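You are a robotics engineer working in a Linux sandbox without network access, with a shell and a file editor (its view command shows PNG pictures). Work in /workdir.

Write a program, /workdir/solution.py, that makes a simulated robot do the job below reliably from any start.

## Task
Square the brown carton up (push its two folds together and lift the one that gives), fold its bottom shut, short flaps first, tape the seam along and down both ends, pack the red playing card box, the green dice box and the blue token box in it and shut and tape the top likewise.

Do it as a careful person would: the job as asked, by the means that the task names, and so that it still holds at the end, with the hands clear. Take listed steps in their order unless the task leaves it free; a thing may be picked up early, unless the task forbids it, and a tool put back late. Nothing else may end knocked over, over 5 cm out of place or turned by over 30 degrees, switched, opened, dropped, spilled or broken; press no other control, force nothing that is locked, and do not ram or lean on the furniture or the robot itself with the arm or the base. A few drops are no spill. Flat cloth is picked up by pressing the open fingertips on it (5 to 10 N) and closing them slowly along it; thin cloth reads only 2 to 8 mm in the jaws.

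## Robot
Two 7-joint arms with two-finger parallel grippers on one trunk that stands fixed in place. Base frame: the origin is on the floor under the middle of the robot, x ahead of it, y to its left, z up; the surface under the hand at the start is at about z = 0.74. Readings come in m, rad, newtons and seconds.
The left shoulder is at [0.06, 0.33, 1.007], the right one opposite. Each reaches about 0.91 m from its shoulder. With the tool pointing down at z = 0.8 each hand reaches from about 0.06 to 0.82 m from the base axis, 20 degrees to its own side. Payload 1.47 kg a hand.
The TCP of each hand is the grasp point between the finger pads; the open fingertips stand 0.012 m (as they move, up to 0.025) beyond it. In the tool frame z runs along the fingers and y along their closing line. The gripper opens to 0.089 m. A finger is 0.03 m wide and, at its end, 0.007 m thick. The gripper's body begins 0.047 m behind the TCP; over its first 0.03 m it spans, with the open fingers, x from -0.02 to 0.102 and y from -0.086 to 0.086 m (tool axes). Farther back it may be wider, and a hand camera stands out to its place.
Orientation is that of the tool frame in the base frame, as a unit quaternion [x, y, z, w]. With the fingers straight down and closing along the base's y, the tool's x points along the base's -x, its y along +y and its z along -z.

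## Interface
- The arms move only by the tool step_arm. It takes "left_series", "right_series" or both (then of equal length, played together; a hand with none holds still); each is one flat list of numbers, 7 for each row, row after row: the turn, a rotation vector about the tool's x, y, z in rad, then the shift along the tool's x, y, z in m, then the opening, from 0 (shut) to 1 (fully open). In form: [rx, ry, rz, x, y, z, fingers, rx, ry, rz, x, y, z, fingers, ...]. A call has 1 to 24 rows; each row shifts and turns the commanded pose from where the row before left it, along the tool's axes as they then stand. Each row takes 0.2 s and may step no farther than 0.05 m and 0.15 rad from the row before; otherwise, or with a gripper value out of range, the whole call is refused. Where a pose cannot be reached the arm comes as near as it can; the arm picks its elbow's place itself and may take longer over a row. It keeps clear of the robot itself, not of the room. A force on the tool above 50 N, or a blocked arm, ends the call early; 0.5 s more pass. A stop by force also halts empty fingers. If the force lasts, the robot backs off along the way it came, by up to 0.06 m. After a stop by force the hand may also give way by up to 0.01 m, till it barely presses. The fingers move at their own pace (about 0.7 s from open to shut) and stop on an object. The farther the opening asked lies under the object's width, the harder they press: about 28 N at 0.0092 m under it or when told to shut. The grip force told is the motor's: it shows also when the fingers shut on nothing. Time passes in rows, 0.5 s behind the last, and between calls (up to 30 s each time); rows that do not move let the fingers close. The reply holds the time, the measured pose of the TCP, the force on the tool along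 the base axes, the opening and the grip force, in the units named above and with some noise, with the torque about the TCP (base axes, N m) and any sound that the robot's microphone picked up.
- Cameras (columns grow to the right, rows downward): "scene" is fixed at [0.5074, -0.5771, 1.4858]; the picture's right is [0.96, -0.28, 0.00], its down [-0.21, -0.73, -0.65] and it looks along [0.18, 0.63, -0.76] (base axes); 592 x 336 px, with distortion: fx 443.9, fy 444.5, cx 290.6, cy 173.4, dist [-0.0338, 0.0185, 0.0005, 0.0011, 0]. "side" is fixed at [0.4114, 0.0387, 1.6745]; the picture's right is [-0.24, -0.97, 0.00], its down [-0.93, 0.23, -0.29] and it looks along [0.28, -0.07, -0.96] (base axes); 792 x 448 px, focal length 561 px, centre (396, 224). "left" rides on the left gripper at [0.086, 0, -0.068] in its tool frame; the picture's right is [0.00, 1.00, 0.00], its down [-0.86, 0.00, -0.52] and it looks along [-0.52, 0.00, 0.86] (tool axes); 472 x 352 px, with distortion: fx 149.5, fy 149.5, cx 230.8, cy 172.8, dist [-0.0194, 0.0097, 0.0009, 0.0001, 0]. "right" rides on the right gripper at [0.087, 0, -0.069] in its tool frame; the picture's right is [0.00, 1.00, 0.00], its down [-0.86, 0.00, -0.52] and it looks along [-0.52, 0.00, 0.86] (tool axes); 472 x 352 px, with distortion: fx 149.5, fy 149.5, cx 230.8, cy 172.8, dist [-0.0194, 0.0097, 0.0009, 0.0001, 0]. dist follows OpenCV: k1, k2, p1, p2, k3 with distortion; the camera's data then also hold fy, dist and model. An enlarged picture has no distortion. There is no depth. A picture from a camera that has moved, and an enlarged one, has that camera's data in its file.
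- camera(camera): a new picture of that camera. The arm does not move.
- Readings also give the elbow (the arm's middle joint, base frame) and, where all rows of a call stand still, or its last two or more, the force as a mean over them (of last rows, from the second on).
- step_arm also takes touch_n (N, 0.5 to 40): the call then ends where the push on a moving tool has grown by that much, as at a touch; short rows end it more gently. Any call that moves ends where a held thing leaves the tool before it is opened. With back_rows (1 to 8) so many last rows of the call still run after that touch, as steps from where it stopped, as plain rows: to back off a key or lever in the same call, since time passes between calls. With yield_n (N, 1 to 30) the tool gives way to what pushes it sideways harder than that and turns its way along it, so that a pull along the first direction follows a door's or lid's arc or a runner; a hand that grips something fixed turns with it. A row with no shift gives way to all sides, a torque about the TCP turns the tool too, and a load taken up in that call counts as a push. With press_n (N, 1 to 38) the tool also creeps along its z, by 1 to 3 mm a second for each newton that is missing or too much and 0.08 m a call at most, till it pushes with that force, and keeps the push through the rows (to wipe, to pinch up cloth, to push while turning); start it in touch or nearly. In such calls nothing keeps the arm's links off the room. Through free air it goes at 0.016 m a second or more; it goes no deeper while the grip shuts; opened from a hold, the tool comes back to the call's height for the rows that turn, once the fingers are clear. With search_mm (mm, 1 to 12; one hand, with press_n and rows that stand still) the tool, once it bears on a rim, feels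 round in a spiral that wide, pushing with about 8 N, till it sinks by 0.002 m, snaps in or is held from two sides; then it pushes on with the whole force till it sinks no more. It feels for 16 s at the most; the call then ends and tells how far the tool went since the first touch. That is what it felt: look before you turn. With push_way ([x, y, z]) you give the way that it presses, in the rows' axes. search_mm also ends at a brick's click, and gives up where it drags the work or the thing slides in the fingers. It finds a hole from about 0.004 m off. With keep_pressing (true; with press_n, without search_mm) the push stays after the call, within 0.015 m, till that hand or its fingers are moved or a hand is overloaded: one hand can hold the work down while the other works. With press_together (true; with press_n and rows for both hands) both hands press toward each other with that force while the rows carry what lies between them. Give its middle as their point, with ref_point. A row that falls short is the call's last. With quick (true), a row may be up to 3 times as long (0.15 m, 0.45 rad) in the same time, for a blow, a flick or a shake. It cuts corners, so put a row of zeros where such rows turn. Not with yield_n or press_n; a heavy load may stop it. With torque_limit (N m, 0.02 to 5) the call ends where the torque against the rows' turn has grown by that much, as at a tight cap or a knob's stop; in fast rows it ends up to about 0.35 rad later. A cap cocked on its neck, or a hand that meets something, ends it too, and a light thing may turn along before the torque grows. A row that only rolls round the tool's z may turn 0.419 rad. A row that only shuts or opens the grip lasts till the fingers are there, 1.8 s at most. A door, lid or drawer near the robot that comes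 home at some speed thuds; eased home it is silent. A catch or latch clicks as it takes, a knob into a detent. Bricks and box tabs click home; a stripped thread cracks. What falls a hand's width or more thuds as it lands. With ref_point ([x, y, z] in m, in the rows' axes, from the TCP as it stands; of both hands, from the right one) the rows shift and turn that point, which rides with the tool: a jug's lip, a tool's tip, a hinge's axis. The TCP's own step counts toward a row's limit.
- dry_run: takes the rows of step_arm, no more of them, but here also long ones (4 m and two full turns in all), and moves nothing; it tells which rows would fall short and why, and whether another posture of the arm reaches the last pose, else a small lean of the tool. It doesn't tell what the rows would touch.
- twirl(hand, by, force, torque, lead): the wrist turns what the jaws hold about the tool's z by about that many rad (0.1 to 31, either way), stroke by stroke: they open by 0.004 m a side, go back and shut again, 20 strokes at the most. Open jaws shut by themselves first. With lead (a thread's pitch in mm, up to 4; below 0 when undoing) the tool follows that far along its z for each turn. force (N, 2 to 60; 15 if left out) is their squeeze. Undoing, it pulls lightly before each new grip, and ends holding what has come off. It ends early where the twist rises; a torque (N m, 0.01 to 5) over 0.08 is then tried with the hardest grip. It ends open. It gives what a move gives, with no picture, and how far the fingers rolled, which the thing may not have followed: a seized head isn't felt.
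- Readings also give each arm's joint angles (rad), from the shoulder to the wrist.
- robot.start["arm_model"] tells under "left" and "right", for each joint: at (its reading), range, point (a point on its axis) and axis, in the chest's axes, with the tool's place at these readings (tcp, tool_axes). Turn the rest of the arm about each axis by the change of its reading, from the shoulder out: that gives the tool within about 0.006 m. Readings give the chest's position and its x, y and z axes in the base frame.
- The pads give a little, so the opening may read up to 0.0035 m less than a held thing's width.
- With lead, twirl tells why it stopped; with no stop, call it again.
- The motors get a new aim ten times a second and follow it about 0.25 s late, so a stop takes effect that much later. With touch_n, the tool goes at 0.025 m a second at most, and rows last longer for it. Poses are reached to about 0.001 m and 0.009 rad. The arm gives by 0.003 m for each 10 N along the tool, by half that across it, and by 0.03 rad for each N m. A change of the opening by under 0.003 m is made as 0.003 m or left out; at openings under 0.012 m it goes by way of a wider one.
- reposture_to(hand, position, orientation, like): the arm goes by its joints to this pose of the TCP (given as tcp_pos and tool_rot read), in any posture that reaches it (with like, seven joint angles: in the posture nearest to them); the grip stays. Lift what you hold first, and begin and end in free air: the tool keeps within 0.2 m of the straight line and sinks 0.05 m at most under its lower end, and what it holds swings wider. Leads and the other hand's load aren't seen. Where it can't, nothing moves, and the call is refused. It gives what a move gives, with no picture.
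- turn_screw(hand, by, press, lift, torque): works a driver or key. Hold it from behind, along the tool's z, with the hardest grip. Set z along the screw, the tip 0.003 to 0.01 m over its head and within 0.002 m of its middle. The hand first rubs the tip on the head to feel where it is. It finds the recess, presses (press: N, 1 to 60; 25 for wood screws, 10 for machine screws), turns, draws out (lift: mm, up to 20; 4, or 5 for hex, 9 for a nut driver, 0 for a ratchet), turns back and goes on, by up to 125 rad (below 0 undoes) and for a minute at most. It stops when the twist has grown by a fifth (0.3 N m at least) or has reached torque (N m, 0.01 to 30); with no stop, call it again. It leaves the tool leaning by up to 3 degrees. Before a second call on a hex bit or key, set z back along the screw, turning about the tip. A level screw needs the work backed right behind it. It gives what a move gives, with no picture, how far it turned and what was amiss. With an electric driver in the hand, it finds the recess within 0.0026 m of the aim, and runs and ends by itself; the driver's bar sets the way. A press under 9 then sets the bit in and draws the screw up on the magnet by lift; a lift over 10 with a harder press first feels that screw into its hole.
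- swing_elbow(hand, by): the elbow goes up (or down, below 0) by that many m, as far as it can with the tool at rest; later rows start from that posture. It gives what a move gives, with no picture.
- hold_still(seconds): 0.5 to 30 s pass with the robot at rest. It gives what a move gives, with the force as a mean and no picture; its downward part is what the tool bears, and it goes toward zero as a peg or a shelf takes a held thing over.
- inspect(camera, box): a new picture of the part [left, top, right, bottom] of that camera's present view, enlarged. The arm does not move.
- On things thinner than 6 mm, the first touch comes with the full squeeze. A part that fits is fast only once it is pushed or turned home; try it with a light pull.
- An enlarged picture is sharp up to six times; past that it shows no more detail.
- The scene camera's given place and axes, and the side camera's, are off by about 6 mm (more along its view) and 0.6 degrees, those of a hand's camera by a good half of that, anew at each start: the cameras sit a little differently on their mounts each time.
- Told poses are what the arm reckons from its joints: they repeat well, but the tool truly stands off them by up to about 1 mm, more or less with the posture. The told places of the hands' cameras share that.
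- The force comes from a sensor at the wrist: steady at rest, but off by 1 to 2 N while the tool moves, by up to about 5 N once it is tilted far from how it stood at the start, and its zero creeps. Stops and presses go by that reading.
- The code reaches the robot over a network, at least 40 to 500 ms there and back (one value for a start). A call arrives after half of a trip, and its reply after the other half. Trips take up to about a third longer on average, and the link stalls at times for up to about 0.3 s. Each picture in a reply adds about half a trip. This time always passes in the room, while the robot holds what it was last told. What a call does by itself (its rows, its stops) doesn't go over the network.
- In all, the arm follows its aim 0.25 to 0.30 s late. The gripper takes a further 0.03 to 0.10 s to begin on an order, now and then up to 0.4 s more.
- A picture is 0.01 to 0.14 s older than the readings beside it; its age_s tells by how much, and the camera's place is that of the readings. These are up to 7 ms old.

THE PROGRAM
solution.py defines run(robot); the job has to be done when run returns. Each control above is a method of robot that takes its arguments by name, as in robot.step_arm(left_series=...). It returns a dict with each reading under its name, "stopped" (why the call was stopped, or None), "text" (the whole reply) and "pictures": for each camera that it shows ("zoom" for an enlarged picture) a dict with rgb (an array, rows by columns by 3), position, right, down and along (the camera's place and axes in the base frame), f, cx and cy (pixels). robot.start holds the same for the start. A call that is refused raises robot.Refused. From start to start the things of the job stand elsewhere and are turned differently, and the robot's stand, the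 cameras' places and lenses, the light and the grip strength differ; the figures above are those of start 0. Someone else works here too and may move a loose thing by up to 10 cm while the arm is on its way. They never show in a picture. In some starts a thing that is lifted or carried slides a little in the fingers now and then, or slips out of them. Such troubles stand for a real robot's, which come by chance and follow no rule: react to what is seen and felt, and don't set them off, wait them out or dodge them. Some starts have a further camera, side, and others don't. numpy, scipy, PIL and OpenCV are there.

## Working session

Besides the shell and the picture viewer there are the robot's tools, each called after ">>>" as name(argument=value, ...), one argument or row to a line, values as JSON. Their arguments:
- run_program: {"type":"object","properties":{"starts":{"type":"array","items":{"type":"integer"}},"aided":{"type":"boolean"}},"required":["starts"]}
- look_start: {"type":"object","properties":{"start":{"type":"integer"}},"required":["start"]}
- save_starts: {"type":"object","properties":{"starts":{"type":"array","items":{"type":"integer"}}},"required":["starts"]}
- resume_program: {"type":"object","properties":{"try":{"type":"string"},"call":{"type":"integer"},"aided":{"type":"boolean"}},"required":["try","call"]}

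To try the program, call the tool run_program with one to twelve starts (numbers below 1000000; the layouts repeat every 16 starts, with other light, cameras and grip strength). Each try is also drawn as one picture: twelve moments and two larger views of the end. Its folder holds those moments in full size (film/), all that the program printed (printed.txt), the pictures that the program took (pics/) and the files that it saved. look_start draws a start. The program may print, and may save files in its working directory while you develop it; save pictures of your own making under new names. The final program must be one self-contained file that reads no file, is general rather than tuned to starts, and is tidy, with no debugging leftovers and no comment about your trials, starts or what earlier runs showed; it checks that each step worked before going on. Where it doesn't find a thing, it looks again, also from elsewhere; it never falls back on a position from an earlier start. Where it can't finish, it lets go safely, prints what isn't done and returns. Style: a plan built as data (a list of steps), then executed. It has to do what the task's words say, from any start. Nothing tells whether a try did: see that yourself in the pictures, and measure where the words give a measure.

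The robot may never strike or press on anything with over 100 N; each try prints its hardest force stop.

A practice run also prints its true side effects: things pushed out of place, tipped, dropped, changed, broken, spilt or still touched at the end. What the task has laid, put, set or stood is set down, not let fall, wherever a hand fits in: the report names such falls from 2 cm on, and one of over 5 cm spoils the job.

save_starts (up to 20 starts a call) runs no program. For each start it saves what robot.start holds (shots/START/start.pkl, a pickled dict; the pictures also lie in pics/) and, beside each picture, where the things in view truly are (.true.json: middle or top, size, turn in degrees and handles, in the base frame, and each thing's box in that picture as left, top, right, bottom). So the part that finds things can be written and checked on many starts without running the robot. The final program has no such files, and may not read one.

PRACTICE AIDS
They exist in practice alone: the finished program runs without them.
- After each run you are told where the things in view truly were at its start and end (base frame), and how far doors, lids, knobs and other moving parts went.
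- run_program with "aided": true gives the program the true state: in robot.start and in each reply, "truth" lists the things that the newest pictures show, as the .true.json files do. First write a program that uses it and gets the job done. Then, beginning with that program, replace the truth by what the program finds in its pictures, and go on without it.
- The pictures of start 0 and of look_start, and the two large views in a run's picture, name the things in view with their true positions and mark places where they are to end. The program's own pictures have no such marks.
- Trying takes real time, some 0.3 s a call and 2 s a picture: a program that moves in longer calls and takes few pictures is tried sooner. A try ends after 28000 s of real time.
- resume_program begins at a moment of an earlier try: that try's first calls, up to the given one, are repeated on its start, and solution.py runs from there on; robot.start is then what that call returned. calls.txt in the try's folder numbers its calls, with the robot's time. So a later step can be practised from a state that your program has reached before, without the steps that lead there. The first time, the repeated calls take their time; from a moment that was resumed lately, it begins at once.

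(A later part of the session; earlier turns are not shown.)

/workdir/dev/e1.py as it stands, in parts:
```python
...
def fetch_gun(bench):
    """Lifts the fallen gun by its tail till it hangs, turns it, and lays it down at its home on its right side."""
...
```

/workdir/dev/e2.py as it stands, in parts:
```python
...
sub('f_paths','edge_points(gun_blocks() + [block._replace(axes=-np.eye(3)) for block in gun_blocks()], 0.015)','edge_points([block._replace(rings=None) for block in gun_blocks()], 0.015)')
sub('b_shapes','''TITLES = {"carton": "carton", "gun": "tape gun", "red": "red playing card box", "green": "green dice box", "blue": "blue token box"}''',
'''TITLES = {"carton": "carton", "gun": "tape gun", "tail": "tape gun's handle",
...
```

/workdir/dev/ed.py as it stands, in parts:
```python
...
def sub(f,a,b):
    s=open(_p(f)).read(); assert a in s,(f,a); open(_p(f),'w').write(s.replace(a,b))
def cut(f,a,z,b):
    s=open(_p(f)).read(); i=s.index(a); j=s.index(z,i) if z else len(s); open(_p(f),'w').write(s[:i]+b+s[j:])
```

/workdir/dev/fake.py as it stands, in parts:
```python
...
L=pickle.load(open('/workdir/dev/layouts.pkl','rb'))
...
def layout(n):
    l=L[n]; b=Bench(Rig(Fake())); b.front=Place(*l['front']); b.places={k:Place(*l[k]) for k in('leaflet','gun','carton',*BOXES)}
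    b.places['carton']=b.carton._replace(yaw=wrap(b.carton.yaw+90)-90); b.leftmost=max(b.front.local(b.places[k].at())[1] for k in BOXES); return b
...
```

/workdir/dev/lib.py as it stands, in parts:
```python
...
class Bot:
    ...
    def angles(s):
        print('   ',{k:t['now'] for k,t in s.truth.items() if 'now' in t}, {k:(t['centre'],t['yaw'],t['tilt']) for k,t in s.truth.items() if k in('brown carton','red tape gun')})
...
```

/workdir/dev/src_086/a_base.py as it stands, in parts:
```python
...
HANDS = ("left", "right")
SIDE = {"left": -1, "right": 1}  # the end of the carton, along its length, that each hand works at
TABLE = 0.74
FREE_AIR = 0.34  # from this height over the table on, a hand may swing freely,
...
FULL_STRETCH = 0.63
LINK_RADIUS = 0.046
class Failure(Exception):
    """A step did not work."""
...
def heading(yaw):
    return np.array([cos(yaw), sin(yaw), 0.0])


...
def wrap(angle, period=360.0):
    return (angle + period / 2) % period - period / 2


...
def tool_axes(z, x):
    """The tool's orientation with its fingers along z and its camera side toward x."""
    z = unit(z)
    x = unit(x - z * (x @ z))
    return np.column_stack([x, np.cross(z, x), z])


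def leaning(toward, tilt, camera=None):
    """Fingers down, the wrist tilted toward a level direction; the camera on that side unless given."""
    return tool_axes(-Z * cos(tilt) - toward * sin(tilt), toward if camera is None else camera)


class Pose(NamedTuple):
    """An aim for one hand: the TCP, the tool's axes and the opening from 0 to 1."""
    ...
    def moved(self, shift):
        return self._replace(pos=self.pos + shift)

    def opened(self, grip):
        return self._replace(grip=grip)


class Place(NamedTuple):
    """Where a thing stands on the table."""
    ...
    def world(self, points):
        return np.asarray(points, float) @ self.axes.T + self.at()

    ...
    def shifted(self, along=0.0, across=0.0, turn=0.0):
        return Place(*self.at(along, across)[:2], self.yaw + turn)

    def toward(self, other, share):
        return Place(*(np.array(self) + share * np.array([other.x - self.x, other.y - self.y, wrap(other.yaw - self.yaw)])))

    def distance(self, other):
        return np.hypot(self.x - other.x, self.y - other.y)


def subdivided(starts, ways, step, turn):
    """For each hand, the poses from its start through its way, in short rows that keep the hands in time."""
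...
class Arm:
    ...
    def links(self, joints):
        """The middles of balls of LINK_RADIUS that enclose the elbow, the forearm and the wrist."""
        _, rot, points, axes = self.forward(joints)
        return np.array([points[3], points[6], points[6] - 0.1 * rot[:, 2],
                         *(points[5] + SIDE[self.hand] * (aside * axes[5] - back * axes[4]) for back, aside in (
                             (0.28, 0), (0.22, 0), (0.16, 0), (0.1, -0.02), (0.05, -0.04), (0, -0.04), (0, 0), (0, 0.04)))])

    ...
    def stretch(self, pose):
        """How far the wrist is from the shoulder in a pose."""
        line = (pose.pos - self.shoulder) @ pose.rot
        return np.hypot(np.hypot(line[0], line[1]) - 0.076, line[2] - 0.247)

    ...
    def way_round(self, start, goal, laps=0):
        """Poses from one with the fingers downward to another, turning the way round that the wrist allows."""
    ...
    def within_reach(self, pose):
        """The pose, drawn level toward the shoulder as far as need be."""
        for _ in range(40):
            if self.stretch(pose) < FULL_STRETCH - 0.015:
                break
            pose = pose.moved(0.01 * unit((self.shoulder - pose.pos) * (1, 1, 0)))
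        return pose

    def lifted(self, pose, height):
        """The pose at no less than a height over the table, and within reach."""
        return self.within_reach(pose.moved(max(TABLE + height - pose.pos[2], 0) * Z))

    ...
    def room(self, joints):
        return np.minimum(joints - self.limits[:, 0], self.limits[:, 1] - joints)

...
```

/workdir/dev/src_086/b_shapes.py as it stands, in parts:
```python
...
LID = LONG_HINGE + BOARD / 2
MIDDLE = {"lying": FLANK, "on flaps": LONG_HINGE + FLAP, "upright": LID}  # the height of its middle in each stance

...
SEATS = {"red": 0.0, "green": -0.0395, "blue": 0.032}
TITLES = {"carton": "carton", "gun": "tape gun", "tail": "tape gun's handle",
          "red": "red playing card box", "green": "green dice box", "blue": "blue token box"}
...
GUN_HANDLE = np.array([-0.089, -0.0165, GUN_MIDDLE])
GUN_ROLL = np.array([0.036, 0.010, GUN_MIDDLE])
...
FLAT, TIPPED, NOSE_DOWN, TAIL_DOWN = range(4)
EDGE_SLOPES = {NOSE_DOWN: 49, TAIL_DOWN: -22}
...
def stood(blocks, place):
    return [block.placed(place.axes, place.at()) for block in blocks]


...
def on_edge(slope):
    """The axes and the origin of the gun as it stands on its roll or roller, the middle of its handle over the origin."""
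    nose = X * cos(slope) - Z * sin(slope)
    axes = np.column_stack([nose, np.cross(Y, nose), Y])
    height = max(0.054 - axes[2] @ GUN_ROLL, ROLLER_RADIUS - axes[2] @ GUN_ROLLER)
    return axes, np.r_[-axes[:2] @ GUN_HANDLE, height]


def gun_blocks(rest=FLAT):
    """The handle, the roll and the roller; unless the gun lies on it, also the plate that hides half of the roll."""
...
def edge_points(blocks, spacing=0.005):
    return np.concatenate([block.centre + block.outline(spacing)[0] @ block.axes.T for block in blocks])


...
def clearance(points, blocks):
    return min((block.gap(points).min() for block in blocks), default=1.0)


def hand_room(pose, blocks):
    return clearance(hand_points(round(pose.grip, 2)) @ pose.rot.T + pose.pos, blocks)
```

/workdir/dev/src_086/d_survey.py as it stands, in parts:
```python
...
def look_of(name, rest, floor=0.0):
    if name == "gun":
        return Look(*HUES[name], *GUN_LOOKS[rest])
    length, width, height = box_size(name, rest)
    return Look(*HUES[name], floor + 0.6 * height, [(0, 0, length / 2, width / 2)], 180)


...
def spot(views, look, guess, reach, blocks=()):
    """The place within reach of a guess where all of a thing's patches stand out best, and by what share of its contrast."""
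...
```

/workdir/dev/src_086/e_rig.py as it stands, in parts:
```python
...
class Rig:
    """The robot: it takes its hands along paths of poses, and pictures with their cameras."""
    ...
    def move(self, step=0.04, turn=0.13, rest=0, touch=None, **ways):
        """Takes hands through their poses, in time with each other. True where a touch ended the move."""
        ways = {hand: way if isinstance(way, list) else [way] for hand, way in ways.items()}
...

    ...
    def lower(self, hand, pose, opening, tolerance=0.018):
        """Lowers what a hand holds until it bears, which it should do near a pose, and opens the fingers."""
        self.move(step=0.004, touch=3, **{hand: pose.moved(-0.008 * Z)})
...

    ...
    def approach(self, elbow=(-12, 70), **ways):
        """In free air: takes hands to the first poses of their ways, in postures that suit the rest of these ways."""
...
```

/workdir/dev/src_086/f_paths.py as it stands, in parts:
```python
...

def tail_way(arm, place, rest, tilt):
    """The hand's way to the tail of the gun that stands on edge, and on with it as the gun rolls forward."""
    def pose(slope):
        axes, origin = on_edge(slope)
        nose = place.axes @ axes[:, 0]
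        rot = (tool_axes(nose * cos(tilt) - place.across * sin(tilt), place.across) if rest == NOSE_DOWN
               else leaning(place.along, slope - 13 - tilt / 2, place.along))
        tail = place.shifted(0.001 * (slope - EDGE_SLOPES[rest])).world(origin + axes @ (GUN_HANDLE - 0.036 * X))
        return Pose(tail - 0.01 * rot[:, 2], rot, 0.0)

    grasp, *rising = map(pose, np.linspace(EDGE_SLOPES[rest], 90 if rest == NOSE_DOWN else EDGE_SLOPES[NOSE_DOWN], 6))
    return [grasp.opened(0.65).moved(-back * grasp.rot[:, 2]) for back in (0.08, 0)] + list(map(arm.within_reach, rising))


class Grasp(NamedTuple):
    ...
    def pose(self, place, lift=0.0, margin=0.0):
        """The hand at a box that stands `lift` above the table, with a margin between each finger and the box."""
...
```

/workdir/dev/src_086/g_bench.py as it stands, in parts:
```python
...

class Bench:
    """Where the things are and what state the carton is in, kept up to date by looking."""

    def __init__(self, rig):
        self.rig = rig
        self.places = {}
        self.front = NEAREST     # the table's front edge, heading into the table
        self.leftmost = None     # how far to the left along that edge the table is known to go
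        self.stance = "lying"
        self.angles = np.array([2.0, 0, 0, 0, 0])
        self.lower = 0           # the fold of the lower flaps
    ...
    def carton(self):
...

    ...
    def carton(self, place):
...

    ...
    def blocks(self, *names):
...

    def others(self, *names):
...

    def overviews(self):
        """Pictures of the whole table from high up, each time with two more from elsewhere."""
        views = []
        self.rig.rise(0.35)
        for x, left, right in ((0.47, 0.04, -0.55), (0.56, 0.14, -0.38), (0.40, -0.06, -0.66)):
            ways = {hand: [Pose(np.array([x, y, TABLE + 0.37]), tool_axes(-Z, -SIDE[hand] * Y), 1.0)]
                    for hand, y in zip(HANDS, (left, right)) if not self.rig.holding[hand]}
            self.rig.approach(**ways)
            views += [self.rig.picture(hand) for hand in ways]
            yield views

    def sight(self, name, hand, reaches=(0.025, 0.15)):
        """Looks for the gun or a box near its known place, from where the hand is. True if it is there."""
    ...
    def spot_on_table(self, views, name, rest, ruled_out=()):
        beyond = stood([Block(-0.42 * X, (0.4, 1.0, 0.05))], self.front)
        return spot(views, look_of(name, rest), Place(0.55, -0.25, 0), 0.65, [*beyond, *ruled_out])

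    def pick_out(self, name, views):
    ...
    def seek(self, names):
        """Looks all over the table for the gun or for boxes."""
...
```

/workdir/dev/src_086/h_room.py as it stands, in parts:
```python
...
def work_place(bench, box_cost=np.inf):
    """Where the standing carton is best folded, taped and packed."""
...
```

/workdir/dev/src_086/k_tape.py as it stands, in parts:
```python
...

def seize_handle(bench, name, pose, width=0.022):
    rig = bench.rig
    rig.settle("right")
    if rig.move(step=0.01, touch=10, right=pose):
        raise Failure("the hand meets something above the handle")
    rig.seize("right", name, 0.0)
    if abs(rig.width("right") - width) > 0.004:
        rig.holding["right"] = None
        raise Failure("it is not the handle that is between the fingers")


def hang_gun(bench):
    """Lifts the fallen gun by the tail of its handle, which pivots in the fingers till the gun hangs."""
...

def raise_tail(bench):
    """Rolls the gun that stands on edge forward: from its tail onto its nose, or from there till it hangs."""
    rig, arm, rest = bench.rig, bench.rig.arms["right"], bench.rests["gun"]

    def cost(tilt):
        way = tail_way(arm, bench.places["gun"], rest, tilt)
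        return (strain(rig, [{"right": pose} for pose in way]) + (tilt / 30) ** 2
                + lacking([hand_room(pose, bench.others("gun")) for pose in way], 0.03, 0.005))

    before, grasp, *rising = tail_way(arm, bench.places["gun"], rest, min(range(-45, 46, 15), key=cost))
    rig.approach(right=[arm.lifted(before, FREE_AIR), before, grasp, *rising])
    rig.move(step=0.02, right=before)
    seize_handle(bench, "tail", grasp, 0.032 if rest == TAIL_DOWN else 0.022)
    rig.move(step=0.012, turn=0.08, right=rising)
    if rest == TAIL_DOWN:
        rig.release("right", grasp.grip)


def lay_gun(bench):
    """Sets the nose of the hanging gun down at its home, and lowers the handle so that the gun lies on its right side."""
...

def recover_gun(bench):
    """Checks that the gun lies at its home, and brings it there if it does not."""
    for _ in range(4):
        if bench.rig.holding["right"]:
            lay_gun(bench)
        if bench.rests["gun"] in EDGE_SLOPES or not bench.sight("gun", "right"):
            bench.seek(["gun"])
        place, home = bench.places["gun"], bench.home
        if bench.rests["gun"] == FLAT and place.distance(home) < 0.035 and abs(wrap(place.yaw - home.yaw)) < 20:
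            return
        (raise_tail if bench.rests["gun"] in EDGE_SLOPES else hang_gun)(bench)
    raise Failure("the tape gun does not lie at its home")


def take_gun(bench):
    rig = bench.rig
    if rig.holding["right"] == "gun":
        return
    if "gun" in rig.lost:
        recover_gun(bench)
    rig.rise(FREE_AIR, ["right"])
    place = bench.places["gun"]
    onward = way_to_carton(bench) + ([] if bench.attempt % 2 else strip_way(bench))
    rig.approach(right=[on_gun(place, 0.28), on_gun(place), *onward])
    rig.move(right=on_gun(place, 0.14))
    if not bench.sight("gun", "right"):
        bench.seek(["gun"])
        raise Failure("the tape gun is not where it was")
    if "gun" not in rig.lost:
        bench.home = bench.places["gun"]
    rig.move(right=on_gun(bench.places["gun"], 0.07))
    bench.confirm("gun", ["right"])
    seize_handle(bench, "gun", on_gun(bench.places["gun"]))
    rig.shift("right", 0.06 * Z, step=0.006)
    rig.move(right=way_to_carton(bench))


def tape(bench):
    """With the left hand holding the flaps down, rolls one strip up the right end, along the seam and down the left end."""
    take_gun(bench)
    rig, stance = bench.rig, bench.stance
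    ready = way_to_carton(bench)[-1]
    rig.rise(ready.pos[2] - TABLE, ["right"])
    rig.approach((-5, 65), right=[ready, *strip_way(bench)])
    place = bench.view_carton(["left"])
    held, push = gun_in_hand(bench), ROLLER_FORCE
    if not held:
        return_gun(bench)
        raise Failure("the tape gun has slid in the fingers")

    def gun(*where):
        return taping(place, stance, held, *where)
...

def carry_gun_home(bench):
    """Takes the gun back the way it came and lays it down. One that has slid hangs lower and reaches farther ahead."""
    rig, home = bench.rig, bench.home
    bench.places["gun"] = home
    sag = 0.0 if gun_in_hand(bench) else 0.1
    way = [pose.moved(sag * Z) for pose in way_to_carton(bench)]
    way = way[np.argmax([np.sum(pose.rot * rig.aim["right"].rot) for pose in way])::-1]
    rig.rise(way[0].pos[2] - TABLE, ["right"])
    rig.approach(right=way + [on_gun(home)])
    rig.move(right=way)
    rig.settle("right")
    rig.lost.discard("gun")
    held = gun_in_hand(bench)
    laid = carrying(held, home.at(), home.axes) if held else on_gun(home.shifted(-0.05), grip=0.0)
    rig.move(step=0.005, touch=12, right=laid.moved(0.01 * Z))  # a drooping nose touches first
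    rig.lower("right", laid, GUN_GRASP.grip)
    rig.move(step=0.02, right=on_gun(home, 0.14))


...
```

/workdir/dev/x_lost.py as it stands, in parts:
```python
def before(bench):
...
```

View /workdir/m.png

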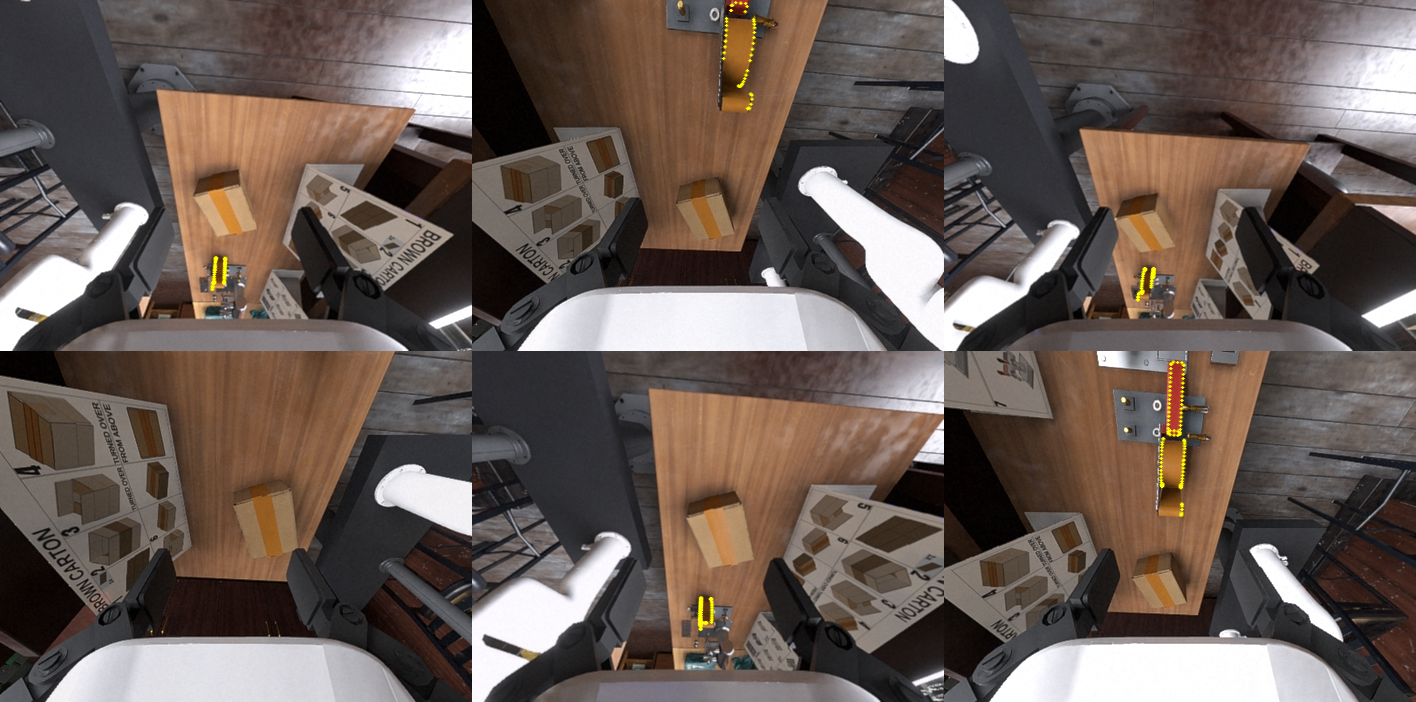

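```bash
cd /workdir/dev; sed -n '/^class Place/,/^class Arm/p' ../src/a_base.py | head -60; python - <<'E'
from ed import *
sub('g_bench','''        for x, left, right in ((0.47, 0.04, -0.55), (0.56, 0.14, -0.38), (0.40, -0.06, -0.66)):
            ways = {hand: [Pose(np.array([x, y, TABLE + 0.37]), tool_axes(-Z, -SIDE[hand] * Y), 1.0)]
                    for hand, y in zip(HANDS, (left, right)) if not self.rig.holding[hand]}
''','''        for x, *ys, turn in ((0.47, 0.04, -0.55, 90), (0.56, 0.14, -0.38, 90), (0.40, -0.06, -0.66, 90), (0.45, 0.04, -0.55, 175)):
            ways = {hand: [Pose(np.array([x, y, TABLE + 0.37]), tool_axes(-Z, heading(-SIDE[hand] * turn)), 1.0)]
                    for hand, y in zip(HANDS, ys) if not self.rig.holding[hand]}
''')
sub('g_bench','''        return spot(views, look_of(name, rest), Place(0.55, -0.25, 0), 0.65, [*beyond, *ruled_out])
''','''        around = (self.carton.toward(self.home, 0.5), 0.5) if name == "gun" and self.home else (Place(0.55, -0.25, 0), 0.65)
        return spot(views, look_of(name, rest), *around, [*beyond, *ruled_out])
''')
sub('f_paths','''def tail_way(''','''def on_roll(place, rest, lift=0.0, grip=0.0):
    """The hand across the roll of the gun that stands on edge, leaning over the end that is down."""
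    axes, origin = on_edge(EDGE_SLOPES[rest])
    rot = leaning(place.along, 35) if rest == NOSE_DOWN else leaning(-place.along, 15)
    return Pose(place.world(origin + axes @ GUN_ROLL + lift * Z) - 0.032 * rot[:, 2], rot, grip)


def tail_way(''')
sub('k_tape','''def raise_tail(''','''def fetch_gun(bench, goal):
    """Takes the gun that stands on edge by its roll, and stands it in the same way at a place where there is room."""
    rig, arm, start, rest = bench.rig, bench.rig.arms["right"], bench.places["gun"], bench.rests["gun"]
    route = [start.toward(goal, share) for share in np.linspace(0, 1, 7)]
    swept = np.concatenate([edge_points(stood(gun_blocks(rest), place), 0.02) for place in route])
    lift = 0.08 if clearance(swept + 0.08 * Z, bench.blocks("carton")) > 0.02 else bench.top + 0.03
    way = [arm.within_reach(on_roll(place, rest, lift)) for place in route]
    rig.approach(right=[arm.lifted(on_roll(start, rest, 0, 1.0), FREE_AIR), on_roll(start, rest), *way])
    rig.move(right=way[0].opened(1.0))
    seize_gun(bench, "roll", on_roll(start, rest, 0, 1.0), 0.055)
    rig.move(step=0.012, turn=0.08, right=way)
    rig.lower("right", arm.within_reach(on_roll(goal, rest)), 1.0)
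    rig.move(step=0.012, right=way[-1].opened(1.0))


def raise_tail(''')
s=open('/workdir/src/k_tape.py').read().replace('seize_handle','seize_gun'); open('/workdir/src/k_tape.py','w').write(s)
sub('k_tape','"the hand meets something above the handle"','f"the hand meets something above the {TITLES[name]}"')
sub('k_tape','"it is not the handle that is between the fingers"','f"it is not the {TITLES[name]} that is between the fingers"')
sub('b_shapes','''"tail": "tape gun's handle",''','''"tail": "tape gun's handle", "roll": "tape gun's roll",''')
cut('k_tape','def recover_gun','def take_gun','''def recover_gun(bench):
    """Checks that the gun lies at its home, and brings it there if it does not."""
    for _ in range(5):
        if bench.rig.holding["right"] == "tail":
            lay_gun(bench)
        if bench.rests["gun"] in EDGE_SLOPES or not bench.sight("gun", "right"):
            bench.seek(["gun"])
        place, rest, stand = bench.places["gun"], bench.rests["gun"], bench.home.shifted(-0.08)
        if rest == FLAT and place.is_near(bench.home, 0.035, 20):
            return
        if rest not in EDGE_SLOPES:
            hang_gun(bench)
        elif place.is_near(stand, 0.1, 40):
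            raise_tail(bench)
        else:
            fetch_gun(bench, stand)
    raise Failure("the tape gun does not lie at its home")


''')
E
grep -n "distance(.*yaw" ../src/*.py
```

```text
class Place(NamedTuple):
    """Where a thing stands on the table."""
    x: float
    y: float
    yaw: float

    @property
    def along(self):
        return heading(self.yaw)

    @property
    def across(self):
        return heading(self.yaw + 90)

    @property
    def axes(self):
        return np.column_stack([self.along, self.across, Z])

    def at(self, along=0.0, across=0.0, height=0.0):
        return np.array([self.x, self.y, TABLE + height]) + along * self.along + across * self.across

    def world(self, points):
        return np.asarray(points, float) @ self.axes.T + self.at()

    def local(self, points):
        return (np.asarray(points, float) - self.at()) @ self.axes

    def shifted(self, along=0.0, across=0.0, turn=0.0):
        return Place(*self.at(along, across)[:2], self.yaw + turn)

    def toward(self, other, share):
        return Place(*(np.array(self) + share * np.array([other.x - self.x, other.y - self.y, wrap(other.yaw - self.yaw)])))

    def distance(self, other):
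        return np.hypot(self.x - other.x, self.y - other.y)


def subdivided(starts, ways, step, turn):
    """For each hand, the poses from its start through its way, in short rows that keep the hands in time."""
    paths = {hand: [starts[hand]] for hand in ways}
    for goals in zip(*ways.values()):
        legs = [(path, path[-1], goal.pos - path[-1].pos, turn_vector(path[-1].rot.T @ goal.rot), goal.grip)
                for path, goal in zip(paths.values(), goals)]
        count = int(np.ceil(max(max(np.linalg.norm(shift) / step, np.linalg.norm(twist) / turn, 1.0)
                                for _, _, shift, twist, _ in legs) - 1e-6))
        for path, start, shift, twist, grip in legs:
            path += [Pose(start.pos + shift * share, start.rot @ turn_matrix(twist * share), grip)
                     for share in np.arange(1, count + 1) / count]
    return {hand: path[1:] for hand, path in paths.items()}


def tip_length(grip):
    """How far the fingertips stand beyond the TCP."""
    return 0.0245 - 0.0122 * grip ** 2


def touching(point, normal, rot, grip, gap=0.0):
    """The pose in which the fingertips meet a surface at a point, or stand off it by a gap."""
    corners = np.array([(x, side * (grip * FULL_OPENING / 2 + y), tip_length(grip) - back)
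                        for x in (-0.015, 0.015) for side in (-1, 1)
../src/g_bench.py:260:        if not seen or before.distance(after) > 0.008 or abs(wrap(after.yaw - before.yaw, 90)) > 6:
../src/i_flat.py:45:        if cost(flat) < cost(goal) + 1 or flat.distance(goal) < 0.006 and abs(flat.yaw - goal.yaw) < 3:
../src/z_plan.py:65:        if bench.carton.distance(goal) > 0.04 or abs(bench.carton.yaw - goal.yaw) > 12:
```

```bash
cd /workdir; cat src/l_pack.py
```

```text
# ---------------------------------------------------------------------------- steps: packing

SQUEEZE = 0.0025


def seat(carton, colour, grasp):
    return carton.shifted(0, SEATS[colour], grasp.turn_inside - grasp.turn)


def choose_grasp(bench, colour):
    """The grasp that leaves the most room, reach and view where a box lies and in the carton, after its avoidable cost."""
    place, size = bench.places[colour], box_size(colour, bench.rests[colour])
    floor, walls = bench.floor(colour, place), bench.blocks("carton")[:8]
    around, inside = bench.others(colour), walls + bench.blocks(*bench.packed)
    lid = place.world([(x * size[0], y * size[1], floor + size[2]) for x in (-0.4, 0, 0.4) for y in (-0.4, 0, 0.4)])
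    best, unavoidable = (np.inf, None), np.inf
    tilts, offsets = sorted(range(-30, 31, 5), key=abs), np.linspace(-1, 1, 7) * (size[1] / 2 - 0.016)
    for tilt, offset, turn in itertools.product(tilts, offsets, (0, 180)):
        grasp = Grasp("left", size, 0, tilt, offset, turn)
        goal = seat(bench.carton, colour, grasp)
        packing = grasp.pose(goal, bench.floor(colour, goal), 0.005)
        room = min(hand_room(packing.moved(lift * Z), inside) for lift in (0, 0.02, 0.04))
        there = lacking(room, 0.008, 0.002) + (tilt / 25) ** 2 + (offset / 0.02) ** 2
        unavoidable = min(unavoidable, there)
        for hand, way in itertools.product(HANDS, range(0, 360, 90 if size[1] < 0.06 else 180)):
            arm, grasp = bench.rig.arms[hand], Grasp(hand, size, way, tilt, offset, turn)
            picking = grasp.pose(place, floor, 0.01)
            poses = (picking, picking.moved(0.08 * Z), packing.moved(0.19 * Z))
            cost = (there + 2 * (hand == "right") + lacking([FULL_STRETCH - arm.stretch(pose) for pose in poses], 0.01, 0.004)
                    + lacking([145 - abs(arm.twist(pose) + 12) for pose in poses], 0, 6))
            if cost < best[0]:
                eye = picking.pos + 0.06 * Z + picking.rot @ bench.rig.lens[hand].position
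                in_view = 1 - np.any([block.hides(lid, eye) for block in walls], 0).mean()
                room = min(hand_room(picking.moved(lift * Z), around) for lift in (0, 0.04, 0.08))
                best = min(best, (cost + lacking(room, 0.006, 0.001) + lacking(in_view, 0.9, 0.08), grasp))
    return best[0] - unavoidable, best[1]


def hover_over(bench, place):
    """Brings the nearer hand above a place, and returns that hand."""
    hand = "left" if place.y > bench.carton.y - 0.1 else "right"
    arm = bench.rig.arms[hand]
    ahead = unit((place.at() - arm.shoulder) * (1, 1, 0))
    bench.step_aside(hand)
    bench.rig.approach(**{hand: [arm.within_reach(Pose(place.at(height=0.25) - 0.06 * ahead, leaning(-ahead, 12, ahead), 1.0))]})
    return hand


def look_at_box(bench, colour):
    """Measures the place of a box from above. Returns the hand that looks at it."""
    for _ in range(2):
        hand = hover_over(bench, bench.places[colour])
        if bench.sight(colour, hand):
            return hand
        bench.seek([colour])
    raise Failure(f"the {TITLES[colour]} is not where it seemed to be")


def shows_inside(bench, colour):
    """Looks into the carton from above. True if a box's colour shows there, however the box lies."""
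    view = bench.rig.picture(hover_over(bench, bench.carton), edge_points(bench.blocks("carton")[:4], 0.03))
    place, contrast = spot([view], look_of(colour, False, 0.015), bench.carton, 0.08)
    inside = contrast > 0.25 and bench.floor(colour, place) > 0
    if inside:
        bench.places[colour] = place
    return inside


def slide_box(bench, colour, hand, reserved=()):
    """Slides a box under a fingertip to a free place within easy reach."""
    rig, arm, start = bench.rig, bench.rig.arms[hand], bench.places[colour]
    around = bench.others(colour)

    def cost(place):
        way = np.linspace(start.at(height=0.01), place.at(height=0.01), 6)
        return (lacking(clearance(way[2:], around), 0.055, 0.01) + lacking(clearance(way[-1], [*around, *reserved]), 0.08, 0.012)
                + lacking(0.64, np.linalg.norm((place.at() - arm.shoulder)[:2]), 0.01) + overhang(bench, [place.at()], 0.06)
                + ((place.distance(start) - 0.04) / 0.08) ** 2)

    goal = cheapest(cost, start, 0.18, 0)
    height, plain = box_size(colour, bench.rests[colour])[2], fingering(arm, start.at(), 0).rot
    leans = [plain] + [leaning(heading(yaw), 35, plain[:, 0]) for yaw in range(0, 360, 45)]

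    def lean_cost(rot):
        poses = [touching(place.at(height=height), Z, rot, 0.0, gap) for place in (start, goal) for gap in (0, 0.04, 0.08)]
        room = [hand_room(pose, around) for pose in poses]
        return lacking(room, 0.01, 0.002) + lacking(FULL_STRETCH, arm.stretch(poses[1]), 0.002)

    lean = min(leans, key=lean_cost)

    def finger(place, gap):
        return {hand: touching(place.at(height=height), Z, lean, 0.0, gap)}

    rig.approach(**{hand: [arm.within_reach(finger(start, 0.2)[hand]), finger(start, 0)[hand], finger(goal, 0)[hand]]})
    rig.move(rest=2, **{hand: [finger(start, gap)[hand] for gap in (0.05, 0.008)]})
    rig.tare(hand)
    gap, = rig.bear(partial(finger, start), -0.002, 4, -0.008)
    rig.move(step=0.01, **{hand: [finger(goal, gap)[hand], finger(goal, 0.02)[hand]]})
    bench.places[colour] = goal


def clear_away(bench, reserved):
    """Slides aside any box that lies in some blocks."""
    for colour in BOXES:
        if clearance(edge_points(bench.blocks(colour)), reserved) < 0:
            slide_box(bench, colour, look_at_box(bench, colour), reserved)
            look_at_box(bench, colour)


def clear_work_place(bench):
    clear_away(bench, stood(WORK_ROOM, work_place(bench, box_cost=6)))


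def find_grasp(bench, colour):
    """A good grasp for a box on the table, which is slid to a better place if need be."""
    for _ in range(3):
        looking = look_at_box(bench, colour)
        if bench.floor(colour, bench.places[colour]):
            return grasp_inside(bench, colour)
        cost, grasp = choose_grasp(bench, colour)
        if cost < 12 + 6 * bench.attempt:
            return grasp
        slide_box(bench, colour, looking)
    raise Failure(f"the {TITLES[colour]} cannot be grasped")


def grasp_inside(bench, colour):
    """A grasp for a box in the carton. None if it lies askew or leaves the fingers no room."""
    if bench.attempt > 3 or not bench.sight(colour, hover_over(bench, bench.carton), (0.025,)):
        return None
    cost, grasp = choose_grasp(bench, colour)
    return grasp if cost < 50 else None


def pick_up(bench, colour):
    rig, grasp, hand, place = bench.rig, bench.grasp, bench.grasp.hand, bench.places[colour]
    floor = bench.floor(colour, place)
    bench.step_aside(hand)
    above = rig.arms[hand].within_reach(grasp.pose(place, 0.21, 0.015))
    over = grasp.pose(seat(bench.carton, colour, grasp), 0.2)
    rig.approach(**{hand: [above, grasp.pose(place), above, *rig.arms[hand].way_round(above, over)]})
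    rig.move(**{hand: grasp.pose(place, floor + 0.06, 0.015)})
    rig.settle(hand)
    bench.confirm(colour, [hand])
    if rig.move(step=0.01, touch=6, **{hand: grasp.pose(place, floor, 0.01)}):
        raise Failure(f"the hand meets something at the {TITLES[colour]}")
    rig.seize(hand, colour, grasp.pose(place, floor, -SQUEEZE).grip)
    rig.shift(hand, 0.06 * Z, step=0.008)
    rig.move(**{hand: above.opened(rig.aim[hand].grip)})


def set_in(bench, colour):
    rig, grasp, hand = bench.rig, bench.grasp, bench.grasp.hand
    over = grasp.pose(seat(bench.carton, colour, grasp), 0.2, -SQUEEZE)
    rig.approach(**{hand: [rig.arms[hand].within_reach(over), over.moved(-0.18 * Z)]})
    if not bench.sight_carton([hand]) and not bench.sight_carton():
        raise Failure("the carton is not under the hand")
    held, goal = bench.in_hand(hand, grasp.pose(Place(0, 0, 0))), seat(bench.carton, colour, grasp)
    way = [carrying(held, goal.at(height=height), goal.axes) for height in (0.175, 0.105, bench.floor(colour, goal))]
    rig.move(step=0.025, **{hand: way[:2]})
    rig.lower(hand, way[2], over.grip + 0.17, 0.018 + 0.002 * bench.attempt)
    bench.places[colour] = goal
    rig.shift(hand, 0.06 * Z, step=0.015)
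    rig.rise(0.22, [hand])
    if not bench.sight(colour, hand, (0.015, 0.04)) and not shows_inside(bench, colour):
        raise Failure(f"the {TITLES[colour]} is not to be seen in the carton")


def pack(bench, colour):
    """Sets a box on its seat. One that has fallen into the carton stays as it lies if no hand can take it there."""
    if colour not in bench.rig.holding.values():
        fallen = colour in bench.rig.lost
        if fallen:
            bench.view_carton(choices=dict.fromkeys((NEAR, RIGHT, FAR, LEFT), range(-70, 41, 5)))
        bench.grasp = (grasp_inside if fallen and shows_inside(bench, colour) else find_grasp)(bench, colour)
        if bench.grasp:
            pick_up(bench, colour)
    if bench.grasp:
        set_in(bench, colour)
    bench.packed.append(colour)


def return_box(bench, colour):
    rig, grasp, place = bench.rig, bench.grasp, bench.places[colour]
    laid = grasp.pose(place, bench.floor(colour, place), -SQUEEZE)
    rig.approach(**{grasp.hand: [rig.arms[grasp.hand].lifted(laid, 0.24), laid]})
    rig.move(**{grasp.hand: laid.moved(0.045 * Z)})
    rig.lower(grasp.hand, laid, laid.grip + 0.25)
    rig.rise(0.24, [grasp.hand])
```

```bash
cd /workdir/dev; python - <<'E'
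from ed import *
sub('a_base','''        return np.hypot(self.x - other.x, self.y - other.y)
''','''        return np.hypot(self.x - other.x, self.y - other.y)

    def is_near(self, other, distance, turn):
        return self.distance(other) < distance and abs(wrap(other.yaw - self.yaw)) < turn
''')
sub('i_flat','flat.distance(goal) < 0.006 and abs(flat.yaw - goal.yaw) < 3','flat.is_near(goal, 0.006, 3)')
sub('z_plan','bench.carton.distance(goal) > 0.04 or abs(bench.carton.yaw - goal.yaw) > 12','not bench.carton.is_near(goal, 0.04, 12)')
sub('g_bench','''        for x, *ys, turn in ((0.47, 0.04, -0.55, 90), (0.56, 0.14, -0.38, 90), (0.40, -0.06, -0.66, 90), (0.45, 0.04, -0.55, 175)):
''','''        for x, *ys, turn in LOOKOUTS:
''')
sub('g_bench','''

class Bench:''','''
# Where the hands survey the table from: x, the left and the right hand's y, and how far their cameras are turned outward.
LOOKOUTS = ((0.47, 0.04, -0.55, 90), (0.56, 0.14, -0.38, 90), (0.45, 0.04, -0.55, 175), (0.40, -0.06, -0.66, 90))


class Bench:''')
cut('k_tape','def fetch_gun','def raise_tail','''def way_on_edge(bench):
    """The hand's way with the roll of the gun on edge to the free room at its home."""
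    start, rest = bench.places["gun"], bench.rests["gun"]
    route = [start.toward(bench.home.shifted(GUN_HANDLE[0]), share) for share in np.linspace(0, 1, 7)]
    swept = np.concatenate([edge_points(stood(gun_blocks(rest), place), 0.02) for place in route])
    lift = 0.08 if clearance(swept + 0.08 * Z, bench.blocks("carton")) > 0.02 else bench.top + 0.03
    way = [on_roll(place, rest, lift) for place in route] + [on_roll(route[-1], rest)]
    return list(map(bench.rig.arms["right"].within_reach, way))


def fetch_gun(bench):
    """Takes the gun that stands on edge by its roll, which is high above whatever lies around, and carries it to its home."""
    rig, way = bench.rig, way_on_edge(bench)
    grasp = on_roll(bench.places["gun"], bench.rests["gun"]).opened(1.0)
    rig.approach(right=[rig.arms["right"].lifted(grasp, FREE_AIR), grasp, *way])
    rig.move(right=way[0].opened(1.0))
    seize_gun(bench, "roll", grasp, 0.055)
    rig.move(step=0.012, turn=0.08, right=way[:-1])


def stand_gun(bench):
    *_, above, standing = way_on_edge(bench)
    bench.rig.move(step=0.012, turn=0.08, right=above)
    bench.rig.lower("right", standing, 1.0, 0.03)
    bench.rig.move(step=0.012, right=above.opened(1.0))


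''')
cut('k_tape','def recover_gun','def take_gun','''def recover_gun(bench):
    """Checks that the gun lies at its home, and brings it there if it does not."""
    for _ in range(5):
        if bench.rig.holding["right"]:
            (stand_gun if bench.rig.holding["right"] == "roll" else lay_gun)(bench)
        if bench.rests["gun"] in EDGE_SLOPES or not bench.sight("gun", "right"):
            bench.seek(["gun"])
        place, rest = bench.places["gun"], bench.rests["gun"]
        if rest == FLAT and place.is_near(bench.home, 0.035, 20):
            return
        if rest not in EDGE_SLOPES:
            hang_gun(bench)
        elif place.is_near(bench.home.shifted(GUN_HANDLE[0]), 0.1, 40):
            raise_tail(bench)
        else:
            fetch_gun(bench)
    raise Failure("the tape gun does not lie at its home")


''')
sub('k_tape','''def tape(bench):
    """With the left''','''def lay_strip(bench):
    """With the left''')
sub('k_tape','''def carry_gun_home''','''def tape(bench):
    """Lays a strip. If the gun is lost once the tape holds, the look at the seam will tell whether it needs another."""
    if bench.rig.holding["right"] or not bench.taped:
        lay_strip(bench)


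def carry_gun_home''')
sub('k_tape','''        tape(bench)
        return_gun''','''        lay_strip(bench)
        return_gun''')
E
sed -n 1,12p ../src/g_bench.py
cat > t_edge2.py <<'E'
from fake import *
import off
def trial(n,p):
    b=layout(n); b.stance='on flaps'; b.angles[:]=(90,42,87,42,87); b.carton=work_place(b); b.home=b.places['gun']; o=b.overviews(); next(o); next(o)
    b.places['gun']=Place(*p); b.rests['gun']=REST
    if clearance(edge_points(b.blocks('gun')),b.others('gun'))<.005: return '  - '
    del LOGS[:]
    try:
        Rig.width=lambda s,h:.055; k='F'; off.fetch_gun(b); k='S'; off.stand_gun(b)
        if p[2]==0:
            for r,w,dx in ((3,.034,0),(2,.022,.07),(2,.022,0)):
                list(b.overviews()); b.places['gun']=b.home.shifted(GUN_HANDLE[0]+dx); b.rests['gun']=r; Rig.width=lambda s,h:w; k='R%d'%r; off.raise_tail(b)
                if r==2: k='L'; off.lay_gun(b)
    except Failure as e: return '%3s!'%k
    R=[e for e in LOGS if e['h']=='right']; blocks=b.blocks('carton','leaflet')
    return '%4d'%(1e3*min(min(hand_room(e['pose'].opened(round(float(e['pose'].grip),1)),blocks),clearance(b.rig.arms['right'].links(e['q']),blocks)-LINK_RADIUS) for e in R[::3]))
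if sys.argv[1]=='homes':
    REST=3
    for n in range(16): g=L[n]['gun']; print(n,trial(n,(g[0]-.1,g[1]-.03,0)),end=' | ',flush=True)
else:
  n=int(sys.argv[1]); g=L[n]['gun']
  for REST in (3,2):
    print('yaw',*range(-180,180,30))
    for dx,dy in ((.105,.08),(-.1,.08),(-.08,-.2)):
        print(np.round((g[0]+dx,g[1]+dy),2),*[trial(n,(g[0]+dx,g[1]+dy,yaw+.1)) for yaw in range(-180,180,30)],flush=True)
E
(python t_edge2.py 10 > /tmp/e1 2>&1 &  python t_edge2.py homes > /tmp/e3 2>&1; wait); grep -hv SHORT /tmp/e[13]
```

```text
# ---------------------------------------------------------------------------- what is known of the table

WALLS, NEAR, RIGHT, FAR, LEFT = range(5)  # the carton's angles: between its walls, and the folds of its upper flaps
NEAREST = Place(0.2, -0.25, 0)            # the robot's stand keeps the table from coming nearer than this

# Where the hands survey the table from: x, the left and the right hand's y, and how far their cameras are turned outward.
LOOKOUTS = ((0.47, 0.04, -0.55, 90), (0.56, 0.14, -0.38, 90), (0.45, 0.04, -0.55, 175), (0.40, -0.06, -0.66, 90))


class Bench:
yaw -180 -150 -120 -90 -60 -30 0 30 60 90 120 150
[ 0.7  -0.52]   77   F!   F!   F!   F!   -    -    -    21   62   73   78
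[ 0.5  -0.52]   63   F!   F!   F!   F!   F!   81   29    7   -    -    15
[ 0.52 -0.8 ]  153   F!   F!   F!   F!  147  146  146  147  153  152  153
yaw -180 -150 -120 -90 -60 -30 0 30 60 90 120 150
[ 0.7  -0.52]    6  118  102   F!   F!   -    -    -    F!   60   24    6
[ 0.5  -0.52]   F!  118  118  118  120  118   77   28   -1   -   -18    4
[ 0.52 -0.8 ]   F!  118   F!   F!   F!   F!   F!   F!  118  118  120  120
0  102 | 1  111 | 2   85 | 3  139 | 4   92 | 5  134 | 6  139 | 7  134 | 8  114 | 9   30 | 10  141 | 11   73 | 12   26 | 13  104 | 14   93 | 15   26 | 
```

```bash
cd /workdir/dev; grep -n "def twist" -A24 ../src/a_base.py; python - <<'E'
from ed import *
cut('k_tape','def way_on_edge','def fetch_gun','''def way_on_edge(bench):
    """The hand's way with the roll of the gun on edge to the free room at its home."""
    arm = bench.rig.arms["right"]
    grasp, goal = (on_roll(place, bench.rests["gun"]) for place in (bench.places["gun"], bench.home.shifted(GUN_HANDLE[0])))
    way = subdivided({"right": grasp}, {"right": [grasp, *arm.way_round(grasp, goal)]}, 0.04, 0.24)["right"]
    points = (edge_points(bench.blocks("gun"), 0.02) - grasp.pos) @ grasp.rot
    swept = np.concatenate([points @ pose.rot.T + pose.pos for pose in way])
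    lift = 0.08 if clearance(swept + 0.08 * Z, bench.blocks("carton")) > 0.02 else bench.top + 0.03
    return [arm.within_reach(pose.moved(lift * Z)) for pose in way] + [arm.within_reach(goal)]


''')
sub('f_paths','def on_roll(place, rest, lift=0.0, grip=0.0)','def on_roll(place, rest)')
sub('f_paths','axes @ GUN_ROLL + lift * Z) - 0.032 * rot[:, 2], rot, grip)','axes @ GUN_ROLL) - 0.032 * rot[:, 2], rot, 0.0)')
cut('k_tape','def recover_gun','def take_gun','''def recover_gun(bench):
    """Checks that the gun lies at its home, and brings it there if it does not."""
    rig, arm, home = bench.rig, bench.rig.arms["right"], bench.home
    for _ in range(5):
        if rig.holding["right"]:
            (stand_gun if rig.holding["right"] == "roll" else lay_gun)(bench)
        if bench.rests["gun"] in EDGE_SLOPES or not bench.sight("gun", "right"):
            bench.seek(["gun"])
        place, rest = bench.places["gun"], bench.rests["gun"]
        if rest == FLAT and place.is_near(home, 0.035, 20):
            return
        if rest not in EDGE_SLOPES:
            hang_gun(bench)
        elif place.is_near(home.shifted(GUN_HANDLE[0]), 0.1, 40) or arm.stretch(on_roll(place, rest)) > FULL_STRETCH - 0.015:
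            raise_tail(bench)
        else:
            fetch_gun(bench)
    raise Failure("the tape gun does not lie at its home")


''')
E
sed -i "s/        Rig.width=lambda s,h:.055; k='F'; off.fetch_gun(b); k='S'; off.stand_gun(b)/        if b.rig.arms['right'].stretch(on_roll(Place(*p),REST))>FULL_STRETCH-.015: k='T'; Rig.width=lambda s,h:.034 if REST==3 else .022; off.raise_tail(b)\n        else: Rig.width=lambda s,h:.055; k='F'; off.fetch_gun(b); k='S'; off.stand_gun(b)/" t_edge2.py
(python t_edge2.py 10 > /tmp/e1 2>&1 &  python t_edge2.py 12 > /tmp/e3 2>&1; wait); grep -hv SHORT /tmp/e[13]
python build.py x_lost.py state=065_start29/22 call=408 mount=086_start93 carton=.455,-.239,-72 gun=.484,-.533,15 tries=2
```

```text
218:    def twist(self, pose):
219-        """How far the camera is turned outward from straight ahead of the arm; the wrist can do from -180 to 160."""
220-        return wrap(SIDE[self.hand] * (yaw_of(pose.pos - self.shoulder) - yaw_of(np.cross(Z, pose.rot[:, 1]))) + 12) - 12
221-
222-    def way_round(self, start, goal, laps=0):
223-        """Poses from one with the fingers downward to another, turning the way round that the wrist allows."""
224-        turn = np.radians(wrap(yaw_of(goal.pos - self.shoulder) - yaw_of(start.pos - self.shoulder)) + 360 * laps
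225-                          - SIDE[self.hand] * (self.twist(goal) - self.twist(start))) * Z
226-        lean = turn_vector((turn_matrix(turn) @ start.rot).T @ goal.rot)
227-        return [self.within_reach(Pose(start.pos + share * (goal.pos - start.pos),
228-                                       turn_matrix(share * turn) @ start.rot @ turn_matrix(share * lean), goal.grip))
229-                for share in (0.2, 0.4, 0.6, 0.8)] + [goal]
230-
231-    def within_reach(self, pose):
232-        """The pose, drawn level toward the shoulder as far as need be."""
233-        for _ in range(40):
234-            if self.stretch(pose) < FULL_STRETCH - 0.015:
235-                break
236-            pose = pose.moved(0.01 * unit((self.shoulder - pose.pos) * (1, 1, 0)))
237-        return pose
238-
239-    def lifted(self, pose, height):
240-        """The pose at no less than a height over the table, and within reach."""
241-        return self.within_reach(pose.moved(max(TABLE + height - pose.pos[2], 0) * Z))
242-
yaw -180 -150 -120 -90 -60 -30 0 30 60 90 120 150
[ 0.7  -0.52]   82  124  120   67   26   -    -    -    21   62   73   78
[ 0.5  -0.52]   63  117  146  150  147  122   81   29    7   -    -    15
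[ 0.52 -0.8 ]  152  152  152  145  139  141  138  146  147  152  152  152
yaw -180 -150 -120 -90 -60 -30 0 30 60 90 120 150
[ 0.7  -0.52]   55  118  102  102   50   -    -    -   140   60   24   33
[ 0.5  -0.52]   64  118  118  118  118   47   80   28   -1   -   -18    4
[ 0.52 -0.8 ]  118  118  139  137  138  137  138  138  118  118  120  120
yaw -180 -150 -120 -90 -60 -30 0 30 60 90 120 150
[ 0.76 -0.33]   51   58   89   46   34  -18   10   -    -    98   61   49
[ 0.56 -0.33]   -    -1   27   -    -    -    27   25   -1   -    -    - 
[ 0.58 -0.61]   85  101  103  101   99   96   91  101  101  101  101  101
yaw -180 -150 -120 -90 -60 -30 0 30 60 90 120 150
[ 0.76 -0.33]    7   43   43   94   82   70   71   -    -   118   43    3
[ 0.56 -0.33]   -    -1   43   43   43   -1   21   29   -    -    -    - 
[ 0.58 -0.61]   43   43   43  131  157  156  157  157   43   43   43   43
```

>>> resume_program(
  try="086_start93",
  call=408,
  aided=true,
)

```text
start 93: the program ran to its end; ended at 1008 s after 34 calls; force stops 0; side effects: none; picture: runs/088_start93/film.png
truly, at the start (base frame, m): red playing card box middle [0.392, -0.042, 0.75], turned 166.0 degrees; brown carton inside top [0.502, -0.193, 0.813], turned -171.0 degrees; green dice box middle [0.515, -0.038, 0.758], turned 166.0 degrees; blue token box middle [0.654, 0.0, 0.756], turned 64.0 degrees; brown carton back top flap middle [0.384, -0.335, 0.751], turned to 0.0 degrees (shut 90.0, open 0.0); brown carton back wall middle [0.371, -0.255, 0.751], turned to 178.0 degrees (shut 90.0, open 0.0); brown carton front top flap middle [0.522, -0.312, 0.742], turned to 0.0 degrees (shut 90.0, open 0.0); brown carton left top flap middle [0.551, -0.304, 0.748], turned to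 0.0 degrees (shut 90.0, open 0.0); red tape gun middle [0.484, -0.533, 0.769], turned 15.0 degrees; brown carton back bottom flap middle [0.357, -0.174, 0.751], turned to 0.0 degrees (shut 90.0, open 0.0); brown carton left wall middle [0.538, -0.227, 0.748], turned to 2.0 degrees (shut 90.0, open 0.0); brown carton front bottom flap middle [0.496, -0.152, 0.742], turned to 0.0 degrees (shut 90.0, open 0.0); brown carton left bottom flap middle [0.526, -0.151, 0.748], turned to 0.0 degrees (shut 90.0, open 0.0)
truly, at the end (base frame, m): brown carton middle [0.523, -0.216, 0.787], turned -72.0 degrees; brown carton right top flap middle [0.476, -0.299, 0.829], turned to 90.0 degrees (shut 90.0, open 0.0); brown carton left top flap middle [0.433, -0.173, 0.829], turned to 90.0 degrees (shut 90.0, open 0.0); brown carton front top flap middle [0.489, -0.227, 0.833], turned to 90.3 degrees (shut 90.0, open 0.0); brown carton back top flap middle [0.419, -0.245, 0.833], turned to 90.3 degrees (shut 90.0, open 0.0); brown carton right wall middle [0.486, -0.333, 0.787], turned to 92.0 degrees (shut 90.0, open 0.0); brown carton left wall middle [0.423, -0.139, 0.787], turned to 92.0 degrees (shut 90.0, open 0.0); brown carton back wall middle [0.385, -0.256, 0.787], turned to 88.0 degrees (shut 90.0, open 0.0); red tape gun middle [0.497, -0.532, 0.769], turned 15.0 degrees; leaflet middle [0.812, -0.313, 0.873], turned -89.0 degrees
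truly, parts that move: brown carton back top flap turns from 90 (shut) to 0 (open) degrees: 0 at the start, 0 to 90.3 on the way, 90.3 at the end; brown carton back wall turns from 90 (shut) to 0 (open) degrees: 178 at the start, 88 to 178 on the way, 88 at the end; brown carton front top flap turns from 90 (shut) to 0 (open) degrees: 0 at the start, 0 to 90.3 on the way, 90.3 at the end; brown carton left top flap turns from 90 (shut) to 0 (open) degrees: 0 at the start, 0 to 90 on the way, 90 at the end; brown carton back bottom flap turns from 90 (shut) to 0 (open) degrees: 0 at the start, 0 to 0 on the way, 0 at the end; brown carton left wall turns from 90 (shut) to 0 (open) degrees: 2 at the start, 2 to 92 on the way, 92 at the end; brown carton front bottom flap turns from 90 (shut) to 0 (open) degrees: 0 at the start, 0 to 0 on the way, 0 at the end; brown carton left bottom flap turns from 90 (shut) to 0 (open) degrees: 0 at the start, 0 to 0 on the way, 0 at the end
22@410 23@436 24@441 25@442 t 1008 real 130
```

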